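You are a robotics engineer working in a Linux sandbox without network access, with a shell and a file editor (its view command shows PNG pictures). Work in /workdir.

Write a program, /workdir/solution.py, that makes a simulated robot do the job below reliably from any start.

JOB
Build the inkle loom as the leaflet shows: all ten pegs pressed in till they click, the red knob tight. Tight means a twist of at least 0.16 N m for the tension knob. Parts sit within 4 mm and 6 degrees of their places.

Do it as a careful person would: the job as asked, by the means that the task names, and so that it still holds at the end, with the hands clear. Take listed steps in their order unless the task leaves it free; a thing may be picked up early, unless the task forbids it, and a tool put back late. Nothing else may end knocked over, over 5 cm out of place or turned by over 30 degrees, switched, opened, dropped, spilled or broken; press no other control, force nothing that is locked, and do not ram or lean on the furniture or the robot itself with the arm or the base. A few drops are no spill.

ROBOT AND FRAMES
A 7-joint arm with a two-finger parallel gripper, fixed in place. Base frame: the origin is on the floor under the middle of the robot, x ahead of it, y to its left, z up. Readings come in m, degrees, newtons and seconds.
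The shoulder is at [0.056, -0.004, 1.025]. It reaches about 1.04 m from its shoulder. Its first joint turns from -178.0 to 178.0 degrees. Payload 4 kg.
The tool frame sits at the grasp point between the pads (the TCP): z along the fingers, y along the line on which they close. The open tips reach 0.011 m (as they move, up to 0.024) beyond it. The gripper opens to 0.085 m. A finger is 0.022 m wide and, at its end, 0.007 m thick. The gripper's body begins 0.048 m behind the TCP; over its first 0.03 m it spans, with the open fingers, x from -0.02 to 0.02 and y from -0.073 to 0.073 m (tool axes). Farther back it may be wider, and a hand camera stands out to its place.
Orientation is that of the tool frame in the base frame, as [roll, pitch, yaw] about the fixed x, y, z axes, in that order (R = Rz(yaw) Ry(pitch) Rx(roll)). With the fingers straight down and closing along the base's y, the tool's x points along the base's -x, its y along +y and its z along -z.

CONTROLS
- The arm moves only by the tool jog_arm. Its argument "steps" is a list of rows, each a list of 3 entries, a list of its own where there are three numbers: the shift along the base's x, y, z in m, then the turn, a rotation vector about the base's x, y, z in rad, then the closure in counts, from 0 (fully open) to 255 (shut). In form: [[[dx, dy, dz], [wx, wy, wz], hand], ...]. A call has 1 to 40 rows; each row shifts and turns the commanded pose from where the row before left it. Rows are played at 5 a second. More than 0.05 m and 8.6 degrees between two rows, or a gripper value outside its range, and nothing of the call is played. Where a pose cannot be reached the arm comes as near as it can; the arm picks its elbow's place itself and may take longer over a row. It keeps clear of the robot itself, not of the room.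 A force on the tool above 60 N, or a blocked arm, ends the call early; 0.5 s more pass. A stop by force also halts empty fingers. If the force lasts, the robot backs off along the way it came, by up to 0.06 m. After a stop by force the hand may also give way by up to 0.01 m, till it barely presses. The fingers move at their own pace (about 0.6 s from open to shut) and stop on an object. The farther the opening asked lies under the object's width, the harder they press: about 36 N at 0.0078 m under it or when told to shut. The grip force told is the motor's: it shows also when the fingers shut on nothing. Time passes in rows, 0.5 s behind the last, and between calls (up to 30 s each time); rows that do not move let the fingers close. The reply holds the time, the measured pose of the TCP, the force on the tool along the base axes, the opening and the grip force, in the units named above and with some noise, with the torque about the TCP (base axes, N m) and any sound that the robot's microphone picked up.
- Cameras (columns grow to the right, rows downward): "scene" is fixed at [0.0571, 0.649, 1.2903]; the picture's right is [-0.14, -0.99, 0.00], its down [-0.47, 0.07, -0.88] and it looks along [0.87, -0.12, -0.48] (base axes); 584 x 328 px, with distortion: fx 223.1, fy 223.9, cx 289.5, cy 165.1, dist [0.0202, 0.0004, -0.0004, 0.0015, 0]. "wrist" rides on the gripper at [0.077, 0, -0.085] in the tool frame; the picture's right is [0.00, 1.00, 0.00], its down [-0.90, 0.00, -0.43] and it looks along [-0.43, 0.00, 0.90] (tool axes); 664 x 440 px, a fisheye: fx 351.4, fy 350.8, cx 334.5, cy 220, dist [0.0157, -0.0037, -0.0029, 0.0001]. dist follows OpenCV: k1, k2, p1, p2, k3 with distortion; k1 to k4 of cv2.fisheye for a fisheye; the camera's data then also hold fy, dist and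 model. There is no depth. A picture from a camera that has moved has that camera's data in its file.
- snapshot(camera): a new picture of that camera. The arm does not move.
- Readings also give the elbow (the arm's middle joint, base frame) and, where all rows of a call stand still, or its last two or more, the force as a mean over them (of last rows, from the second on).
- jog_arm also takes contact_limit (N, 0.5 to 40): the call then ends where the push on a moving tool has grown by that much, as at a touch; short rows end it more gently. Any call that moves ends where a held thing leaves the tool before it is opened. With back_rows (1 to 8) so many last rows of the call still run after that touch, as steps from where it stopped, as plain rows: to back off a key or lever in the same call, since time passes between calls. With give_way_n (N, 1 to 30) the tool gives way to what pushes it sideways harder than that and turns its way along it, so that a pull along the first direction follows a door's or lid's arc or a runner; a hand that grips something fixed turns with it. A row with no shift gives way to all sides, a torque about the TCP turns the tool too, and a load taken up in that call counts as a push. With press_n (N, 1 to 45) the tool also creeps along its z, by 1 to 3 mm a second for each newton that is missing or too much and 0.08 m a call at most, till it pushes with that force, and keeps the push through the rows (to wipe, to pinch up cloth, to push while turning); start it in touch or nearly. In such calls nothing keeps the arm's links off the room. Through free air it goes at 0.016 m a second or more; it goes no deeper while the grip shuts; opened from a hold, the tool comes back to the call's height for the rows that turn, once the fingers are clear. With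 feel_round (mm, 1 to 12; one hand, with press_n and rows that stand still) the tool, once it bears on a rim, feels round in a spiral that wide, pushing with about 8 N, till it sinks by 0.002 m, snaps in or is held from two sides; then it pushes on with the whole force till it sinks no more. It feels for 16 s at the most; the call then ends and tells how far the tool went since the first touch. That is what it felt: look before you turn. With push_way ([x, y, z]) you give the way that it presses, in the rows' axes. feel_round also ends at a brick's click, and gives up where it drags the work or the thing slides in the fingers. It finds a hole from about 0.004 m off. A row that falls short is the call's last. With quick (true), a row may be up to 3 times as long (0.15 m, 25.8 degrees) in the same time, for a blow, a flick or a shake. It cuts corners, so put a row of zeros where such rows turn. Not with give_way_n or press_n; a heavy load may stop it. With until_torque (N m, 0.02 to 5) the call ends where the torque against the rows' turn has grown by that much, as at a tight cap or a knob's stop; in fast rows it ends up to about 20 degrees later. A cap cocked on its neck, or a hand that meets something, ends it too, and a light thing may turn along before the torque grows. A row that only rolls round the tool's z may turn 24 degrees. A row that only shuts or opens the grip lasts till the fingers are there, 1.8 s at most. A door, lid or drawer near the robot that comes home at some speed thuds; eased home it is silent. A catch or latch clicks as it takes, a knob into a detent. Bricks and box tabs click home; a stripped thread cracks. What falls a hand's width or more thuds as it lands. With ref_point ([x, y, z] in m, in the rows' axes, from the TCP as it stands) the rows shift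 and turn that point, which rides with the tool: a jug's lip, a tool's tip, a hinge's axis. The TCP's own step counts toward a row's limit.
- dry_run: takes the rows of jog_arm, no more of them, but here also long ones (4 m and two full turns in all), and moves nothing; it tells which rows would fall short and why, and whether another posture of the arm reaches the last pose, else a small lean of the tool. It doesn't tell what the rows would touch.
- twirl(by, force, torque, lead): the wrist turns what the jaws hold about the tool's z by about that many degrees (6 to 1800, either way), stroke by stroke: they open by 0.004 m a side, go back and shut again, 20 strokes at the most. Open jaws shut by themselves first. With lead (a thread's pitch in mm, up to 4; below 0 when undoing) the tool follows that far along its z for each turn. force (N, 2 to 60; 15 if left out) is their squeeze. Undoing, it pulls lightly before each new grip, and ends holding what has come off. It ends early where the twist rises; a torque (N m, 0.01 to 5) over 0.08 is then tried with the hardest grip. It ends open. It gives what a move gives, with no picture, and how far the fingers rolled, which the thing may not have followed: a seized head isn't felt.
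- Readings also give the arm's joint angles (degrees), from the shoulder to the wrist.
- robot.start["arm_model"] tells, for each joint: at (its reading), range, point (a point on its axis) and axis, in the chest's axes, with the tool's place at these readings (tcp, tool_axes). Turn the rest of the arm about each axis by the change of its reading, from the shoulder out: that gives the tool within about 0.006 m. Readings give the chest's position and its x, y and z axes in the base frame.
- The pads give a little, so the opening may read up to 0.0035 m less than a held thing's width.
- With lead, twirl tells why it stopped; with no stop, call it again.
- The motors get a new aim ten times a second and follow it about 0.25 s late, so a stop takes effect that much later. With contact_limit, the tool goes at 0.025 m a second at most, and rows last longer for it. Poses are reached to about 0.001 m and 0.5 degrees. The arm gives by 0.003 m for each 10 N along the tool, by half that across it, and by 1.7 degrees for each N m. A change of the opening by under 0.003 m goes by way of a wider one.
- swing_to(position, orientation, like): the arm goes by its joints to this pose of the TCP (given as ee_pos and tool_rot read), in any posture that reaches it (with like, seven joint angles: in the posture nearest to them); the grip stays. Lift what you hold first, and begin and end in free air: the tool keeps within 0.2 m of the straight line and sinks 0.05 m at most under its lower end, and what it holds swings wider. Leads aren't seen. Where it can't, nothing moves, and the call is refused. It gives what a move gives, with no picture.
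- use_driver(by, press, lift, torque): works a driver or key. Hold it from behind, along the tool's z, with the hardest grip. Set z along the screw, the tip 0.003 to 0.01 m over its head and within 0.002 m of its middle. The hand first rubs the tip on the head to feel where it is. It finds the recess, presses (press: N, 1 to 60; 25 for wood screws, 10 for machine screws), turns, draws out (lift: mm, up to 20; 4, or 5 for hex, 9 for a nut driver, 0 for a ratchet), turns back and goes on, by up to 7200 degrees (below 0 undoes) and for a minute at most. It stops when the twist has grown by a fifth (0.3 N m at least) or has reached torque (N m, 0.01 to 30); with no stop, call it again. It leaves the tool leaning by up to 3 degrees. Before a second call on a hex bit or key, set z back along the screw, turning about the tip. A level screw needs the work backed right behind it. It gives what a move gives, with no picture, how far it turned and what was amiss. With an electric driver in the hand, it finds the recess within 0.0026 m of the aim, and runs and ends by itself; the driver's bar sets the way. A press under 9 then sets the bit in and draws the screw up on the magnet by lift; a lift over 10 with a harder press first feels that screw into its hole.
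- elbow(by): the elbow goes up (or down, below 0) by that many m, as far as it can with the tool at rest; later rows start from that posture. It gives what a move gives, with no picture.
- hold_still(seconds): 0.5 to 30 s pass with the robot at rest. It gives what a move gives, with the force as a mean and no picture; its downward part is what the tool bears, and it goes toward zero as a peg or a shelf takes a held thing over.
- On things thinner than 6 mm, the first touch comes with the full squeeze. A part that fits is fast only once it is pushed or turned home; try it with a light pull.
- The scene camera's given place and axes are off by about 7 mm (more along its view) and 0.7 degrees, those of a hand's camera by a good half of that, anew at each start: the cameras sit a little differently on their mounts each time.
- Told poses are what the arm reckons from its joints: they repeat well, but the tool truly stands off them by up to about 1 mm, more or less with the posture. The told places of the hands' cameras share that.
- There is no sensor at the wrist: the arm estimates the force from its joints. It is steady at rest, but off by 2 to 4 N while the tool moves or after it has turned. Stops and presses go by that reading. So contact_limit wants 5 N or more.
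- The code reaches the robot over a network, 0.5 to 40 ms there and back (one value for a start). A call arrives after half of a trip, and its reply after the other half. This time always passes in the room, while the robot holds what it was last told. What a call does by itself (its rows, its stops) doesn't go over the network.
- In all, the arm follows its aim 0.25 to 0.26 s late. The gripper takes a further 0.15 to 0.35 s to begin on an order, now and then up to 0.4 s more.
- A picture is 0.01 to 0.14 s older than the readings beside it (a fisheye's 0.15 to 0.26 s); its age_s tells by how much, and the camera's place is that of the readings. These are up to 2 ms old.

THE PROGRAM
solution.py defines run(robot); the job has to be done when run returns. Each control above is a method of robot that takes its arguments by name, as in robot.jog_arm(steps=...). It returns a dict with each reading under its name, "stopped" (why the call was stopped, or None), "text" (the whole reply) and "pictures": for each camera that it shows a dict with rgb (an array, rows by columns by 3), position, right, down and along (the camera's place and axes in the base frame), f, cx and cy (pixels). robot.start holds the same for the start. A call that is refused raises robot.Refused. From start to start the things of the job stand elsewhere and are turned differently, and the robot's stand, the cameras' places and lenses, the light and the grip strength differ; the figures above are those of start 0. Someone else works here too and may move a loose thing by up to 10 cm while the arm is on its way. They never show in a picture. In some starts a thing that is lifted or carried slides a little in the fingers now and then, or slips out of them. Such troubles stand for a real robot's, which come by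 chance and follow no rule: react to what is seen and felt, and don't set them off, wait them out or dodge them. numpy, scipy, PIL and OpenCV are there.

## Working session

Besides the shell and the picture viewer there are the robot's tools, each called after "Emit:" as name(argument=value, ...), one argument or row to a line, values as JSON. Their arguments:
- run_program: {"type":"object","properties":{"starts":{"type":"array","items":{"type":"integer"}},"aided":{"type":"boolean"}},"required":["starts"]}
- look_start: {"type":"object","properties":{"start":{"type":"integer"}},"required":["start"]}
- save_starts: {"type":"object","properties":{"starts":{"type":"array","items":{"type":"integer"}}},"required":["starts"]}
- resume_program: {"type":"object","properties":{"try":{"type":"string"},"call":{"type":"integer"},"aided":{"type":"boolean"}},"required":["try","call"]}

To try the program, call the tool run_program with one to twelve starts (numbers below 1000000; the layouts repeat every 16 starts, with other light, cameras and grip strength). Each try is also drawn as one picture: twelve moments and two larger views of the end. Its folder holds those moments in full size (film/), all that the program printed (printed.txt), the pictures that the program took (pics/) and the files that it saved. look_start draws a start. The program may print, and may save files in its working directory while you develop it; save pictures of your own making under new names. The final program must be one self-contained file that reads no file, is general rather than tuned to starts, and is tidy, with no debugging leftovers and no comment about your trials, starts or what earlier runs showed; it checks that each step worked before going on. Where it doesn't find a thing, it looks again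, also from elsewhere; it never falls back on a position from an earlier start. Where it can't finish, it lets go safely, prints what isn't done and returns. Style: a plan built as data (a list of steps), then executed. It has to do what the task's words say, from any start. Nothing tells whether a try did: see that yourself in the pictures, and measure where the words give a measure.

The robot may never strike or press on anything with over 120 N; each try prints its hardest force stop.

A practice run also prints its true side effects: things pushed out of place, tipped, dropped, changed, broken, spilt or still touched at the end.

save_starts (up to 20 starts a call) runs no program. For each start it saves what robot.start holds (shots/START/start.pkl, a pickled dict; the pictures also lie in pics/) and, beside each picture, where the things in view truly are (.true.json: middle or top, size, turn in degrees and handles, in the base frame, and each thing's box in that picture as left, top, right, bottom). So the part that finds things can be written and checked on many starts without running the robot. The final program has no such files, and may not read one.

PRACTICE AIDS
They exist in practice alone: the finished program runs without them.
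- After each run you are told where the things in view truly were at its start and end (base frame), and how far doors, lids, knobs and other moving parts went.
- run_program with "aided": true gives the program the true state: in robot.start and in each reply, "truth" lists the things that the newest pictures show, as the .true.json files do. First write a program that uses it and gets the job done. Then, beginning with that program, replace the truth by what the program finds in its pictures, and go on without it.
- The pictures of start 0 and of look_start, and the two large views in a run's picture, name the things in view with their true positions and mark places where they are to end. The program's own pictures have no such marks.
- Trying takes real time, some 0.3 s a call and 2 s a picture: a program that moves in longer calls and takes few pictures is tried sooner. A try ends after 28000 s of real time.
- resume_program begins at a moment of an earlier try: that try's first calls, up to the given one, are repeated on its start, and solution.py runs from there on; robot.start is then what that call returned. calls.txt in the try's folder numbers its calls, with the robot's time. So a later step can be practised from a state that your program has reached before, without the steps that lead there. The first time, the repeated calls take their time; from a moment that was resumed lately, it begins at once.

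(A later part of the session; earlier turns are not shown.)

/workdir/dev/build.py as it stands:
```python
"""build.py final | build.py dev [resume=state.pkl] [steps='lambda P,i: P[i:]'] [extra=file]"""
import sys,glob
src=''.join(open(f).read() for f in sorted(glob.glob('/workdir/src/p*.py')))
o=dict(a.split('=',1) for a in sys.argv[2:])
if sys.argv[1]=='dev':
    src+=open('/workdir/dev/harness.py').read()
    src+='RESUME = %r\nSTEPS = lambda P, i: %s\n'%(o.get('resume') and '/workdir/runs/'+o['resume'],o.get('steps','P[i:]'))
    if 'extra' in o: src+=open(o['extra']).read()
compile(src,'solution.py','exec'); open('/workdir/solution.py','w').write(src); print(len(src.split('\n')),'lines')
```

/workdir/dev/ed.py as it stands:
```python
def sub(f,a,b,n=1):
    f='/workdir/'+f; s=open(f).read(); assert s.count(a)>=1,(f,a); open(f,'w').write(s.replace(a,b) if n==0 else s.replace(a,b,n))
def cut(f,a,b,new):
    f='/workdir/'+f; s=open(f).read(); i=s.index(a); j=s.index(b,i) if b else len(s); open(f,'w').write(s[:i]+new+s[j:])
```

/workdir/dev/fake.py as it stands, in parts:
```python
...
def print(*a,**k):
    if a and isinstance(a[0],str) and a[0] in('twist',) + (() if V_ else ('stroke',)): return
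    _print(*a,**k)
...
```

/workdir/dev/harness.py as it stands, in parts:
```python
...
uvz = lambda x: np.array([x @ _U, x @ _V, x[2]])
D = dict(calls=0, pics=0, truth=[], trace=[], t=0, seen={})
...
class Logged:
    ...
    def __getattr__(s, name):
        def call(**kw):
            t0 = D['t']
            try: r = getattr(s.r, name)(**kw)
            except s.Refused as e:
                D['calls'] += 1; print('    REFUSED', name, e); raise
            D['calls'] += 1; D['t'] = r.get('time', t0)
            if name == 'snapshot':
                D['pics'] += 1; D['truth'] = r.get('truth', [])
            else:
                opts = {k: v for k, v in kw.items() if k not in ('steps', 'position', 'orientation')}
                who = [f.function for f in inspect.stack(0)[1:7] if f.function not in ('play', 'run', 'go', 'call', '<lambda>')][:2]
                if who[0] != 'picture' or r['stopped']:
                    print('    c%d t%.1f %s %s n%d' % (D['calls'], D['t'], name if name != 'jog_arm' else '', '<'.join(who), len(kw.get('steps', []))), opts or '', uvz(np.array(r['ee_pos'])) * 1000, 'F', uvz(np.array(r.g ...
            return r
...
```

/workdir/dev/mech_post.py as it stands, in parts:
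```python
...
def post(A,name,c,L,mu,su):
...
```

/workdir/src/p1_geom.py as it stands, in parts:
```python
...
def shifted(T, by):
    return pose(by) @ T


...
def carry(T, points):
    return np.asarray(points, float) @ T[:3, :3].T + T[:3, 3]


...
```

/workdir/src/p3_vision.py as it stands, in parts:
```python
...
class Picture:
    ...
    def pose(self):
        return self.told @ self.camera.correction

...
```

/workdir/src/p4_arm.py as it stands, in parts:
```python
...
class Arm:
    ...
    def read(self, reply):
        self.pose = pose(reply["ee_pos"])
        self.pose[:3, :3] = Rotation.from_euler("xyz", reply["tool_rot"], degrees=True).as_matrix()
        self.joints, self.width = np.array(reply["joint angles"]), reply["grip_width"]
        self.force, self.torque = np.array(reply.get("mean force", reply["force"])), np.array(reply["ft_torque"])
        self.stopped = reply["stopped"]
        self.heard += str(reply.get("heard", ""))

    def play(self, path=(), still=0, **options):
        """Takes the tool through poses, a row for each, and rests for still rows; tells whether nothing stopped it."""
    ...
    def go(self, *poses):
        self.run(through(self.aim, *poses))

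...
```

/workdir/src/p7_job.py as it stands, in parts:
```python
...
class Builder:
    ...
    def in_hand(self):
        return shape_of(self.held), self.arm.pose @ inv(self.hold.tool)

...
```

```bash
cd /workdir; cat > tmp/e.py <<'E'
exec(open('/workdir/dev/ed.py').read())
sub('dev/harness.py',"D['calls'] += 1; D['t'] = r.get('time', t0)","D['calls'] += 1; D['t'] = r.get('time', t0); D['now'] = r.get('truth', [])")
E
python3 tmp/e.py; cat > tmp/x_top.py <<'E'
def rel(b,tag):
    arm=b.arm; c=carry(b.in_hand()[1],(0,-0.0295,0)); now=D['now']
    pegs=[t for t in now if t['name']=='warp peg']
    me=min(pegs,key=lambda t:norm(c-t['centre'])); post=[t for t in now if t['name']=='tall post'][0]
    below=sorted([t for t in pegs if t is not me and abs((np.array(t['centre'])-c)@_U)<0.02],key=lambda t:-t['centre'][2])
    print('REL',tag,'me',uvz(np.array(me['centre']))*1000,me['tilt'],'believed',uvz(c)*1000,'post',uvz(np.array(post['centre']))*1000,post['tilt'],'below',[(round(t['centre']@_V*1000,1),round(t['centre'][2]*1000)) for t in below[:2]],'F',uvz(arm.force),arm.heard)
def twist_in(self,home,give):
    arm,tool=self.arm,self.hold.tool
    print('SNAP',[t['name'] for t in arm.robot.snapshot(camera='scene').get('truth',[])].count('warp peg'))
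    def twist(H,depth,advance,amp=14):
        arm.play([H@pose(Y*(depth+advance*i/8),Y*a*amp/2)@tool for i,a in enumerate((1,2,1,0,-1,-2,-1,0),1)],quick=amp>16)
    for dx,rise in [(0,r) for r in (0,-1,1,-2,2,-1.5,1.5)]+[(1,0),(-1,0),(1.7,0),(-1.7,0)]:
        H=shifted(home,Z*rise/1000+home[:3,0]*dx/1000)
        arm.go(H@pose(Y*-0.014)@tool)
        for d in np.arange(-0.014,0.0001,0.0028): twist(H,d,0.0028)
        rel(self,'dx %.1f rise %.1f'%(dx,rise))
        for d in (0.002,-0.005,-0.012): twist(H,d,-0.007)
    H=home@pose(turn=X*-2)
    arm.go(H@pose(Y*-0.014)@tool); arm.heard=''
    for d in list(np.arange(-0.014,0.009,0.002))+[0.0101]*8:
        twist(H,d,0.002*(d<0.01)); rel(self,'pitch2 %.0f'%(d*1000+2))
        if 'snap' in arm.heard: return True
    for k in range(6):
        twist(H,0.01,0,30); rel(self,'amp30')
        if 'snap' in arm.heard: return True
    raise KeyError
Builder.twist_in=twist_in
E
python3 dev/build.py dev resume=023_start26/state_335.pkl steps='P[i:i+1]' extra=tmp/x_top.py
```

```text
1601 lines
```

Emit:
resume_program(
  try="023_start26",
  call=335,
  aided=true,
)

```text
start 26: the program ran to its end; ended at 796 s after 158 calls; force stops 0; side effects: loom peg is still touched; picture: runs/024_start26/film.png
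truly, at the start (base frame, m): short post middle [0.87, 0.121, 0.758], turned 105.0 degrees; tall post middle [1.007, -0.031, 0.755], turned -163.0 degrees; medium post middle [0.635, 0.171, 0.758], turned -41.0 degrees; tension block middle [0.527, 0.315, 0.762], turned -45.0 degrees; brass washer middle [0.605, 0.237, 0.76], turned -45.0 degrees; warp peg middle [0.329, 0.527, 0.763], turned -45.0 degrees; warp peg middle [0.359, 0.497, 0.763], turned -45.0 degrees; warp peg middle [0.389, 0.468, 0.763], turned -45.0 degrees; warp peg middle [0.418, 0.438, 0.763], turned -45.0 degrees; warp peg middle [0.448, 0.408, 0.763], turned -45.0 degrees; warp peg middle [0.421, 0.619, 0.763], turned -45.0 degrees; warp peg middle [0.451, 0.589, 0.763], turned -45.0 degrees; warp peg middle [0.48, 0.56, 0.763], turned -45.0 degrees; warp peg middle [0.51, 0.53, 0.763], turned -45.0 degrees; warp peg middle [0.54, 0.5, 0.763], turned -45.0 degrees; tension knob middle [0.412, 0.324, 0.753], turned 112.0 degrees
truly, at the end (base frame, m): short post middle [0.627, 0.464, 0.817], turned -45.0 degrees; tall post middle [0.692, 0.41, 0.877], turned -45.0 degrees; medium post middle [0.818, 0.273, 0.837], turned -45.0 degrees; tension block middle [0.527, 0.315, 0.762], turned -45.0 degrees; brass washer middle [0.605, 0.237, 0.76], turned -45.0 degrees; warp peg middle [0.33, 0.528, 0.763], turned -45.0 degrees; warp peg middle [0.359, 0.498, 0.763], turned -45.0 degrees; warp peg middle [0.669, 0.387, 0.939], turned -46.0 degrees; warp peg middle [0.664, 0.382, 0.859], turned -46.0 degrees; warp peg middle [0.599, 0.437, 0.817], turned -45.0 degrees; warp peg middle [0.422, 0.619, 0.763], turned -45.0 degrees; warp peg middle [0.665, 0.38, 0.967], turned -46.0 degrees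; warp peg middle [0.666, 0.384, 0.899], turned -46.0 degrees; warp peg middle [0.662, 0.379, 0.819], turned -46.0 degrees; warp peg middle [0.601, 0.439, 0.857], turned -45.0 degrees; tension knob middle [0.412, 0.324, 0.751], turned 109.0 degrees
Traceback (most recent call last):
KeyError
END t 796.5 calls 493 pics 6 cpu 2
```

```bash
cd /workdir; d=$(ls -d runs/* | tail -1); echo $d; grep "REL\|SNAP\|fit#\|TROUBLE\|Error" $d/log.txt | cut -c1-200
```

```text
runs/024_start26
  fit#6 confirm peg [1, 2, 3] sup 0.86 n414 moved [-0.1  0.   0.2] [-0.4  0.   0.1] err [ 0.7 -0.2 -0.4] yaw -45.1/-45 tilt 0.4/90
  fit#7 confirm peg [3] sup 0.85 n138 moved [-0.1  0.  -0. ] [-0.   0.   0.1] err [ 0.7 -0.2 -0.4] yaw -45.0/-45 tilt 0.0/90
  fit#9 check_hold peg [4] sup 0.88 n52 moved [0.2 0.6 0.4] [-0.1  0.   0.1] err [ 0.1  1.4 -1.1] yaw -45.5/-45 tilt 0.1/90
  fit#10 check_base base [4] sup 0.98 n359 moved [ 0.1 -0.1 -0.1] [ 0. -0.  0.] at [250.1 746.4 783.9] yaw -45.49
  fit#12 find_hole hole [5] sup 1.00 n18 moved [ 0.4 -2.2 -0. ] [ 0. -0.  0.] 
SNAP 10
REL dx 0.0 rise 0.0 me [200.8 728.3 974. ] 91 believed [200.5 729.4 973.5] post [200.1 770.  876. ] 88 below [(np.float64(734.7), 935), (np.float64(732.6), 895)] F [-0.8 -1.1 -0.2] 
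REL dx 0.0 rise -1.0 me [200.1 729.  974. ] 92 believed [200.  729.9 972.6] post [200.1 770.  876. ] 88 below [(np.float64(734.7), 935), (np.float64(732.6), 895)] F [-1.2 -2.9  0.8] 
REL dx 0.0 rise 1.0 me [200.1 729.  975. ] 90 believed [200.8 730.  974.5] post [200.8 770.7 876. ] 88 below [(np.float64(734.7), 935), (np.float64(732.6), 895)] F [-0.6 -2.3 -0.1] 
REL dx 0.0 rise -2.0 me [200.8 729.7 972. ] 90 believed [201.2 730.4 971.4] post [200.1 772.9 876. ] 87 below [(np.float64(738.2), 936), (np.float64(735.4), 896)] F [-0.4 -4.   0.2] 
REL dx 0.0 rise 2.0 me [201.5 729.  976. ] 88 believed [201.4 730.2 975.9] post [201.5 770.  876. ] 88 below [(np.float64(734.0), 935), (np.float64(732.6), 895)] F [-2.3 -1.9 -0.4] 
REL dx 0.0 rise -1.5 me [200.8 729.7 973. ] 88 believed [201.2 730.8 972.4] post [200.1 772.9 877. ] 87 below [(np.float64(738.2), 937), (np.float64(735.4), 897)] F [-0.4 -3.  -0.9] 
REL dx 0.0 rise 1.5 me [202.2 729.7 975. ] 91 believed [202.  730.2 975.5] post [201.5 770.  876. ] 88 below [(np.float64(734.7), 935), (np.float64(732.6), 895)] F [-0.4 -1.8 -0.8] 
REL dx 1.0 rise 0.0 me [202.9 730.4 974. ] 92 believed [202.8 730.9 974.2] post [201.5 770.  876. ] 88 below [(np.float64(734.7), 936), (np.float64(733.3), 896)] F [-1.1 -1.6 -0.1] 
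REL dx -1.0 rise 0.0 me [200.8 729.7 973. ] 94 believed [200.7 730.6 973.1] post [200.8 770.7 876. ] 88 below [(np.float64(734.7), 935), (np.float64(733.3), 895)] F [-2.3 -2.8 -2.7] 
REL dx 1.7 rise 0.0 me [203.6 729.7 972. ] 95 believed [204.1 731.1 973.7] post [202.2 770.7 876. ] 88 below [(np.float64(734.7), 936), (np.float64(732.6), 896)] F [-0.9 -2.5 -0.4] 
REL dx -1.7 rise 0.0 me [201.5 729.  968. ] 93 believed [201.1 730.9 973.7] post [200.1 772.9 876. ] 87 below [(np.float64(738.2), 937), (np.float64(735.4), 897)] F [-1.1 -3.8 -0.4] 
REL pitch2 -12 me [203.6 715.6 970. ] 90 believed [203.1 717.4 975.6] post [200.1 765.8 876. ] 90 below [(np.float64(728.3), 934), (np.float64(728.3), 894)] F [-0.8 -0.1 -1.5] 
REL pitch2 -10 me [202.9 717.7 969. ] 90 believed [202.6 719.5 974.9] post [200.1 765.8 876. ] 90 below [(np.float64(728.3), 934), (np.float64(728.3), 894)] F [-1.8 -0.2 -1.2] 
REL pitch2 -8 me [202.2 719.8 970. ] 90 believed [202.1 721.4 975.1] post [200.1 767.2 876. ] 90 below [(np.float64(729.7), 934), (np.float64(729.7), 894)] F [-0.1 -1.8 -0.7] 
REL pitch2 -6 me [202.2 722.7 970. ] 90 believed [202.1 724.4 975.2] post [200.1 768.6 876. ] 89 below [(np.float64(732.6), 935), (np.float64(731.1), 895)] F [-2.1 -0.2 -1.9] 
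REL pitch2 -4 me [202.2 724.1 969. ] 90 believed [202.  725.7 974.4] post [200.1 770.  876. ] 89 below [(np.float64(734.0), 935), (np.float64(732.6), 895)] F [-1.3 -0.9 -1. ] 
REL pitch2 -2 me [202.9 726.2 968. ] 90 believed [202.9 727.7 973.8] post [199.4 770.7 876. ] 88 below [(np.float64(735.4), 936), (np.float64(734.0), 896)] F [ 1.1 -2.8  0.6] 
REL pitch2 0 me [202.2 728.3 969. ] 90 believed [201.7 730.  974.2] post [199.4 772.2 876. ] 87 below [(np.float64(736.8), 936), (np.float64(735.4), 896)] F [-1.6 -1.4 -0.4] 
REL pitch2 2 me [201.5 730.4 969. ] 90 believed [201.6 732.3 974.2] post [199.4 773.6 877. ] 87 below [(np.float64(739.6), 937), (np.float64(736.8), 897)] F [ 0.2 -2.2 -0.4] 
REL pitch2 4 me [202.2 732.6 968. ] 90 believed [202.4 734.4 974. ] post [200.1 774.3 877. ] 86 below [(np.float64(741.0), 937), (np.float64(738.2), 898)] F [-0.6 -2.6 -0.3] 
REL pitch2 6 me [201.5 734.7 968. ] 90 believed [201.3 736.8 973.4] post [200.1 775.7 877. ] 86 below [(np.float64(743.9), 938), (np.float64(739.6), 898)] F [-0.6 -2.3  0.5] 
REL pitch2 8 me [202.2 736.8 967. ] 90 believed [202.1 739.1 972.7] post [200.1 777.1 877. ] 85 below [(np.float64(745.3), 939), (np.float64(741.0), 899)] F [-1.8 -3.   0.3] 
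REL pitch2 10 me [202.2 739.6 968. ] 90 believed [201.6 741.6 973.2] post [199.4 779.2 877. ] 84 below [(np.float64(747.4), 939), (np.float64(742.5), 899)] F [-1.1 -2.8 -1.4] 
REL pitch2 12 me [202.2 739.6 968. ] 90 believed [202.6 741.4 973.3] post [200.1 778.5 877. ] 84 below [(np.float64(746.7), 939), (np.float64(742.5), 899)] F [-0.9 -1.9 -0.1] 
REL pitch2 12 me [201.5 738.9 968. ] 90 believed [202.  740.7 973.2] post [200.1 778.5 877. ] 85 below [(np.float64(746.7), 939), (np.float64(742.5), 899)] F [-1.2 -2.9 -0.1] 
REL pitch2 12 me [202.2 739.6 967. ] 90 believed [202.1 741.4 972.9] post [199.4 779.2 877. ] 84 below [(np.float64(746.7), 939), (np.float64(742.5), 899)] F [-0.9 -2.8 -0.7] 
REL pitch2 12 me [202.2 739.6 968. ] 90 believed [202.4 741.2 973.4] post [200.1 778.5 877. ] 85 below [(np.float64(746.7), 939), (np.float64(742.5), 899)] F [-0.4 -2.8 -1.7] 
REL pitch2 12 me [202.2 739.6 968. ] 90 believed [201.9 741.3 973.1] post [200.1 778.5 877. ] 85 below [(np.float64(746.7), 939), (np.float64(742.5), 899)] F [-1.1 -1.3  0.5] 
REL pitch2 12 me [201.5 738.9 968. ] 90 believed [202.1 741.  973.2] post [200.1 778.5 877. ] 85 below [(np.float64(746.7), 939), (np.float64(742.5), 899)] F [-1.2 -1.9 -1. ] 
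REL pitch2 12 me [202.2 739.6 968. ] 90 believed [202.2 741.4 973.3] post [199.4 779.2 877. ] 85 below [(np.float64(746.7), 939), (np.float64(742.5), 899)] F [-0.9 -3.3 -0.1] 
REL pitch2 12 me [202.2 739.6 968. ] 90 believed [202.1 741.3 973.2] post [199.4 779.2 877. ] 85 below [(np.float64(746.7), 939), (np.float64(742.5), 899)] F [-1.3 -2.3 -0.2] 
REL amp30 me [200.8 739.6 968. ] 90 believed [200.7 741.1 973.5] post [199.4 779.2 877. ] 85 below [(np.float64(746.7), 939), (np.float64(742.5), 899)] F [ 0.8 -2.9 -0.5] 
REL amp30 me [201.5 738.9 967. ] 90 believed [201.4 741.  972.8] post [200.1 778.5 877. ] 85 below [(np.float64(746.7), 939), (np.float64(742.5), 899)] F [-0.6 -3.6 -1. ] 
REL amp30 me [201.5 738.9 968. ] 90 believed [201.9 740.7 973.4] post [200.1 778.5 877. ] 85 below [(np.float64(746.7), 939), (np.float64(742.5), 899)] F [-1.3 -2.1 -0.2] 
REL amp30 me [200.8 738.2 967. ] 90 believed [200.6 740.7 973. ] post [200.1 778.5 877. ] 85 below [(np.float64(746.7), 939), (np.float64(742.5), 899)] F [-0.6 -2.1 -0.7] 
REL amp30 me [202.2 739.6 968. ] 90 believed [202.3 741.5 973.3] post [199.4 779.2 877. ] 85 below [(np.float64(748.1), 939), (np.float64(742.5), 899)] F [ 0.  -1.7 -1. ] 
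REL amp30 me [201.5 738.9 967. ] 90 believed [201.2 740.7 973. ] post [199.4 779.2 877. ] 85 below [(np.float64(746.7), 939), (np.float64(742.5), 899)] F [-1.6 -2.4 -0.7] 
    raise KeyError
KeyError
```

```bash
cd /workdir; wc -l src/*; cat src/p0* src/p1* src/p2*
```

```text
   13 src/p0_head.py
  153 src/p1_geom.py
  183 src/p2_parts.py
  260 src/p3_vision.py
  211 src/p4_arm.py
  177 src/p5_scout.py
  151 src/p6_plan.py
  314 src/p7_job.py
 1462 total
"""Builds the inkle loom: finds the parts with the wrist camera and fits them in the leaflet's order.

Lengths are in metres and angles in degrees; a pose is a 4 x 4 matrix in the robot's base frame.
"""
import itertools
from contextlib import suppress
from dataclasses import dataclass, field, replace

import cv2
import numpy as np
from numpy.linalg import inv, norm
from scipy.spatial.transform import Rotation


# ---------------------------------------------------------------- geometry

X, Y, Z = np.eye(3)


def unit(a):
    a = np.asarray(a, float)
    return a / (norm(a, axis=-1, keepdims=True) + 1e-12)


def sin(angle):
    return np.sin(np.radians(angle))


def cos(angle):
    return np.cos(np.radians(angle))


def pose(place=(0, 0, 0), turn=(0, 0, 0)):
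    """The pose at a place, turned by a rotation vector."""
    T = np.eye(4)
    T[:3, :3] = Rotation.from_rotvec(np.array(turn, float), degrees=True).as_matrix()
    T[:3, 3] = place
    return T


def frame(place, z, x):
    """The pose at a place with the given z axis and its x axis as near to x as it can be."""
    z = unit(z)
    x = unit(x - z * (x @ z))
    T = pose(place)
    T[:3, :3] = np.array([x, np.cross(z, x), z]).T
    return T


def shifted(T, by):
    return pose(by) @ T


def backed(T, distance):
    """The pose drawn back along its own z."""
    return T @ pose(-Z * distance)


def turned(T, point, turn):
    return pose(point, turn) @ pose(-np.asarray(point)) @ T


def carry(T, points):
    return np.asarray(points, float) @ T[:3, :3].T + T[:3, 3]


def turn_between(A, B):
    return Rotation.from_matrix(B[:3, :3] @ A[:3, :3].T).as_rotvec(degrees=True)


def angle_between(a, b):
    return np.degrees(np.arccos(np.clip(unit(a) @ unit(b), -1, 1)))


def tilt_of(T):
    return angle_between(T[:3, 2], Z)


def between(A, B, step=0.04, laps=0):
    """Poses from A to B: z swings the short way while the pose rolls about it, with laps whole turns added."""
    swing = unit(np.cross(A[:3, 2], B[:3, 2])) * angle_between(A[:3, 2], B[:3, 2])
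    x = pose(turn=swing)[:3, :3] @ A[:3, 0]
    roll = np.degrees(np.arctan2(-x @ B[:3, 1], x @ B[:3, 0])) + 360 * laps
    way = B[:3, 3] - A[:3, 3]
    n = int(np.ceil(max(norm(way) / step, np.hypot(norm(swing), roll) / 8, 1)))
    t = np.arange(1, n + 1)[:, None] / n
    poses = np.tile(np.eye(4), (n, 1, 1))
    poses[:, :3, :3] = (Rotation.from_rotvec(swing * t, degrees=True).as_matrix() @ A[:3, :3]
                        @ Rotation.from_rotvec(Z * roll * t, degrees=True).as_matrix())
    poses[:, :3, 3] = A[:3, 3] + way * t
    return list(poses)


def through(*poses, step=0.04):
    return [T for A, B in zip(poses, poses[1:]) for T in between(A, B, step)]


class Kinematics:
    """Tells where the joints go, so that moves can be chosen that keep off their limits."""

    SWIVELS = np.array([0, 20, -20, 40, -40, 60, -60])

    def __init__(self, start):
        model = start["arm_model"]
        self.points = np.array(model["point"]) + start["chest position"]
        self.axes, self.at, self.limits = unit(model["axis"]), np.array(model["at"]), np.array(model["range"])
        self.tool = pose(np.add(model["tcp"], start["chest position"]))
        self.tool[:3, :3] = np.transpose(model["tool_axes"])
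        self.shoulder = np.r_[self.points[0, :2], self.points[1, 2]]
        self.upper, self.fore, self.hand = norm(
            np.diff([self.shoulder, self.points[3], self.points[5], self.tool[:3, 3]], axis=0), axis=-1)

    def forward(self, joints):
        """The tool's poses and Jacobians for rows of joint angles."""
        chain, points, axes = np.tile(np.eye(4), (len(joints), 1, 1)), [], []
        turns = Rotation.from_rotvec(((joints - self.at)[..., None] * self.axes).reshape(-1, 3), degrees=True)
        links = np.tile(np.eye(4), (len(joints), 7, 1, 1))
        links[..., :3, :3] = turns.as_matrix().reshape(-1, 7, 3, 3)
        links[..., :3, 3] = self.points - (links[..., :3, :3] @ self.points[..., None])[..., 0]
        for i in range(7):
            points.append(chain[:, :3, :3] @ self.points[i] + chain[:, :3, 3])
            axes.append(chain[:, :3, :3] @ self.axes[i])
            chain = chain @ links[:, i]
        tools, points, axes = chain @ self.tool, np.stack(points, 1), np.stack(axes, 1)
        return tools, np.concatenate([np.cross(axes, tools[:, None, :3, 3] - points), axes], -1).transpose(0, 2, 1)

    def postures(self, T):
        """Joint angles that give a pose, for several swivels of the elbow."""
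        swivel = self.SWIVELS[:, None]
        wrist = T[:3, 3] - self.hand * T[:3, 2] - self.shoulder
        line, span = unit(wrist), np.clip(norm(wrist), 0.15, self.upper + self.fore - 1e-5)
        foot = (self.upper ** 2 - self.fore ** 2 + span ** 2) / (2 * span)
        side = unit(np.cross(Z, line))
        out = cos(swivel) * np.cross(line, side) + sin(swivel) * side
        elbow = foot * line + np.sqrt(self.upper ** 2 - foot ** 2) * out
        upper, fore = unit(elbow), unit(span * line - elbow)
        hinge, level = unit(np.cross(upper, fore)), unit(np.cross(Z, upper))
        M = np.stack([np.cross(hinge, fore), hinge, fore], -2) @ (T[:3, :3] * [-1, -1, 1])
        return np.degrees(np.stack([
            np.arctan2(upper[:, 1], upper[:, 0]), np.arccos(upper[:, 2]),
            np.arctan2((hinge * np.cross(level, upper)).sum(-1), (hinge * level).sum(-1)),
            np.arccos((upper * fore).sum(-1)), -np.arctan2(M[:, 1, 2], M[:, 0, 2]),
            np.arccos(np.clip(M[:, 2, 2], -1, 1)), -np.arctan2(M[:, 2, 1], -M[:, 2, 0])], -1))

    def margin(self, joints):
        """The degrees that joint angles keep from their limits, from a stretched arm and from a low elbow."""
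        room = np.minimum(joints - self.limits[:, 0], self.limits[:, 1] + (0, 0, 0, 3, 0, 0, 0) - joints).min(-1)
        return np.minimum(room, np.minimum(joints[..., 3] - 14, 105 - np.abs(joints[..., 1])))

    def ease(self, T):
        return self.margin(self.postures(T)).max()

    def follow(self, joints, path):
        """The margins along a path, as pose by posture, when the joints move as little as they can."""
        joints, margins = np.array(joints, float, ndmin=2), []
        for T in path:
            before = joints.copy()
            for share in (0.5, 1):
                tools, J = self.forward(joints)
                turn = np.cross(tools[:, :3, :3], T[:3, :3], axis=-2).sum(-1) / 2
                error = np.c_[T[:3, 3] - tools[:, :3, 3], turn][..., None] * share
                Jt = J.transpose(0, 2, 1)
                joints += np.degrees(Jt @ np.linalg.solve(J @ Jt + 1e-5 * np.eye(6), error))[..., 0]
            margins.append(np.minimum(self.margin(joints), 2 * (32 - np.abs(joints - before).max(-1))))
        return np.array(margins)


# ---------------------------------------------------------------- the kit, as drawn in the leaflet

MAT_SIZE = (0.860, 0.330, 0.011)
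BASE_HEIGHT = 0.034
STUD = np.array([0.046, 0.020, 0.032])
MORTISE_X = {"short post": -0.135, "tall post": -0.050, "medium post": 0.135}
MORTISE_Y = 0.020
MORTISE_DEPTH = 0.026
POST_LENGTH = {"short post": 0.114, "medium post": 0.154, "tall post": 0.234}
POST_FACE = 0.0075
TENON = 0.011
KNOB_LOBES = 12


def peg_holes(name):
    """How far each hole of a post is from its foot."""
    return np.arange(0.056, POST_LENGTH[name], 0.040)


def rectangle(x0, x1, y0, y1):
    return np.array([(x0, y0), (x1, y0), (x1, y1), (x0, y1)])


def arc(x, y, radius, start=0, end=360, pieces=24):
    angles = np.linspace(start, end, pieces + 1)[:pieces + (end - start < 360)]
    return np.stack([x + radius * cos(angles), y + radius * sin(angles)], -1)


def box_points(low, high, pitch):
    """Points spread over the faces of a box."""
    axes = [np.linspace(a, b, int(np.ceil((b - a) / pitch)) + 1) for a, b in zip(low, high)]
    points = np.stack(np.meshgrid(*axes), -1).reshape(-1, 3)
    return points[(np.isclose(points, low) | np.isclose(points, high)).any(-1)]


class Shape:
    """A part in its own frame: edges for the camera to match and boxes that hide things and take up room.

    An edge point is a row of place, direction, the two face normals beside it and whether a dark hole lies beyond.
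    """

    def __init__(self, pitch, round_about=None, rough=0):
        self.pitch, self.round_about, self.rough = pitch, round_about, rough
        self.edges = self.outlines = np.zeros((0, 13))
        self.rods, self.boxes = [], []

    def line(self, a, b, face, side, dark=0):
        n = max(1, round(norm(b - a) / self.pitch))
        rows = [np.r_[a + (b - a) * (i + 0.5) / n, unit(b - a), face, side, dark] for i in range(n)]
        self.edges = np.vstack([self.edges, rows])

    def ring(self, outline, z, face=Z, walled=True, dark=0, place=np.eye(4)):
        """A flat outline, given anticlockwise. Where it is walled, it also shows when only its wall is in view."""
        corners = carry(place, np.c_[outline, np.full(len(outline), z)])
        up, face = place[:3, 2], place[:3, :3] @ face
        for a, b in zip(corners, np.roll(corners, -1, 0)):
            wall = unit(np.cross(b - a, up))
            self.line(*((b, a) if dark else (a, b)), face, wall if walled else face, dark)
        return self

    def hole(self, outline, z, face=Z, dark=1):
        return self.ring(outline, z, face, walled=False, dark=dark)

    def prism(self, outline, low, high):
        return self.ring(outline, high).ring(outline, low, -Z).box((*outline.min(0), low), (*outline.max(0), high))

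    def rod(self, a, b, radius, solid=True):
        a, b = np.array(a, float), np.array(b, float)
        self.rods.append((a, b, radius))
        girth = radius * (1 - np.abs(unit(b - a)))
        return self.box(np.minimum(a, b) - girth, np.maximum(a, b) + girth) if solid else self

    def chamfer(self, end, out, radius, size):
        """The chamfered end of a rod, which shows in outline only."""
        for angle in np.arange(0, 360, 10):
            wall, along, _ = (frame(end, out, X) @ pose(turn=Z * angle))[:3, :3].T
            slope = unit(wall + out)
            self.outlines = np.vstack([self.outlines, np.r_[end + wall * (radius - size), along, out, slope, 0],
                                       np.r_[end + wall * radius - out * size, along, slope, wall, 0]])
        return self

    def box(self, low, high):
        self.boxes.append((np.array(low, float), np.array(high, float)))
        return self

    def points(self):
        return np.vstack([box_points(low, high, 0.008) for low, high in self.boxes])

    def seen_from(self, eye):
        """The edge points that face an eye, given in the part's frame, with the outlines of the rods."""

        def facing(rows):
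            return (unit(eye - rows[:, None, :3]) * rows[:, 6:12].reshape(-1, 2, 3)).sum(-1)

        rows = [self.edges[facing(self.edges).max(-1) > 0.08], self.outlines[facing(self.outlines).prod(-1) < 0]]
        for a, b, radius in self.rods:
            along = unit(b - a)
            to_eye = eye - a - along * ((eye - a) @ along)
            lean = radius / max(norm(to_eye), radius)
            for hand in (-1, 1):
                out = unit(to_eye) * lean + hand * np.cross(along, unit(to_eye)) * np.sqrt(1 - lean ** 2)
                spots = np.linspace(a, b, round(norm(b - a) / self.pitch) + 2)[1:-1] + out * radius
                rows.append(np.c_[spots, np.tile(np.r_[along, out, out, 0], (len(spots), 1))])
        rows = np.vstack(rows)
        return rows[~self.hides(eye, rows[:, :3], 0.0025)]

    def hides(self, eye, points, inset):
        """Which points lie behind the part, its boxes made smaller by inset."""
        hidden = np.zeros(len(points), bool)
        way = points - eye + 1e-9
        for low, high in self.boxes:
            cut = np.minimum(inset, (high - low) / 2.2)
            a, b = (low + cut - eye) / way, (high - cut - eye) / way
            enter, leave = np.minimum(a, b).max(-1), np.maximum(a, b).min(-1)
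            hidden |= (enter < leave) & (enter < 1) & (leave > 0)
        return hidden


def make_shapes():
    """The mat and the base have their origin on top, a post at its foot and a peg at its shoulder."""
    shapes = {"mat": Shape(0.012).ring(rectangle(*np.outer(MAT_SIZE[:2], (-0.5, 0.5)).ravel()), 0, walled=False)}
    base = shapes["base"] = Shape(0.003).prism(rectangle(-0.175, 0.175, -0.05, 0.05), -BASE_HEIGHT, -0.001)
    base.pitch = 0.0012
    for x in MORTISE_X.values():
        base.hole(rectangle(x - 0.0201, x + 0.0201, MORTISE_Y - 0.0075, MORTISE_Y + 0.0075), 0)
    base.box(STUD * (1, 1, 0) - (0.004, 0.004, 0), STUD + (0.004, 0.004, 0))
    block = shapes["block"] = Shape(0.002).prism(rectangle(-0.033, 0.033, -0.017, 0.017), -0.011, 0.011)
    block.rod((0.022, -0.017, 0), (0.022, -0.076, 0), 0.007).chamfer((0.022, -0.077, 0), -Y, 0.007, 0.0013)
    block.pitch = 0.001
    for way in (1, -1):
        block.hole(rectangle(-0.0095, 0.0095, -0.0045, 0.0045), 0.011 * way, Z * way)
    shapes["washer"] = Shape(0.002, round_about=2).prism(arc(0, 0, 0.014, pieces=40), -0.001, 0.001)
    shapes["knob"] = Shape(0.002, round_about=2, rough=0.0007).prism(arc(0, 0, 0.0155, pieces=40), -0.008, 0.008)
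    shapes["knob"].rod(-0.008 * Z, 0.008 * Z, 0.0157, solid=False)
    for way in (1, -1):
        shapes["washer"].ring(arc(0, 0, 0.0045), 0.001 * way, Z * way, walled=False)
        shapes["knob"].hole(arc(0, 0, 0.004), 0.008 * way, Z * way, dark=0)
        shapes["knob"].ring(arc(0, 0, 0.0065), 0.008 * way, Z * way, walled=False)
    for name, length in POST_LENGTH.items():
        outline = np.vstack([[(-0.02, 0), (0.02, 0)], arc(0.01, length - 0.01, 0.01, 0, 90, 4),
                             arc(-0.01, length - 0.01, 0.01, 90, 180, 4)])
        shapes[name] = Shape(0.002).prism(outline, -POST_FACE, POST_FACE)
        for y in peg_holes(name):
            shapes[name].hole(arc(0, y, 0.0055), POST_FACE)
    shapes["hole"] = Shape(0.001, round_about=2).hole(arc(0, 0, 0.0055), 0)
    peg = shapes["peg"] = Shape(0.0015, round_about=1)
    peg.rod(-0.069 * Y, 0 * Y, 0.0073).chamfer(-0.070 * Y, -Y, 0.0073, 0.0013)
    peg.rod(0.003 * Y, 0.010 * Y, 0.0048).chamfer(TENON * Y, Y, 0.0048, 0.001)
    return shapes


SHAPES = make_shapes()
PLINTH = Shape(1).box((-0.006, -0.020, -0.009), (0.006, 0.020, -0.001))
RACK = Shape(1).box((-0.02, -0.066, -0.012), (0.02, -0.057, -0.001)).box((-0.02, -0.016, -0.012), (0.02, -0.007, -0.001))
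FULLY_OPEN = 0.0853


def fingertip(width):
    """How far the fingertips reach beyond the tool's origin at an opening."""
    return np.sqrt(0.0575 ** 2 - (width / 2 - 0.0055) ** 2) - 0.033


def finger_boxes(width):
    """The gripper at an opening, as boxes in the tool's frame."""
    pad, tip = width / 2, fingertip(width)
    one_side = [((-0.011, pad, tip - 0.0375), (0.011, pad + 0.0075, tip)),
                ((-0.0135, pad, tip - 0.045), (0.0135, pad + 0.017, tip - 0.022)),
                ((-0.0195, pad, tip - 0.062), (0.0195, pad + 0.031, tip - 0.042)),
                ((-0.0195, 0, -0.095), (0.0195, max(0.064, pad + 0.031), -0.050))]
    mirrored = [((x0, -y1, z0), (x1, -y0, z1)) for (x0, y0, z0), (x1, y1, z1) in one_side]
    return [(np.array(low), np.array(high)) for low, high in one_side + mirrored]


WRIST_POINTS = np.vstack([box_points(low, high, 0.013) for low, high in [
    ((-0.053, -0.040, -0.140), (0.040, 0.040, -0.070)),
    ((0.040, -0.025, -0.150), (0.097, 0.025, -0.073)),
    ((-0.046, -0.046, -0.350), (0.046, 0.046, -0.140))]])


def hand_points(width):
    return np.vstack([WRIST_POINTS] + [box_points(low, high, 0.008) for low, high in finger_boxes(width)])
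```

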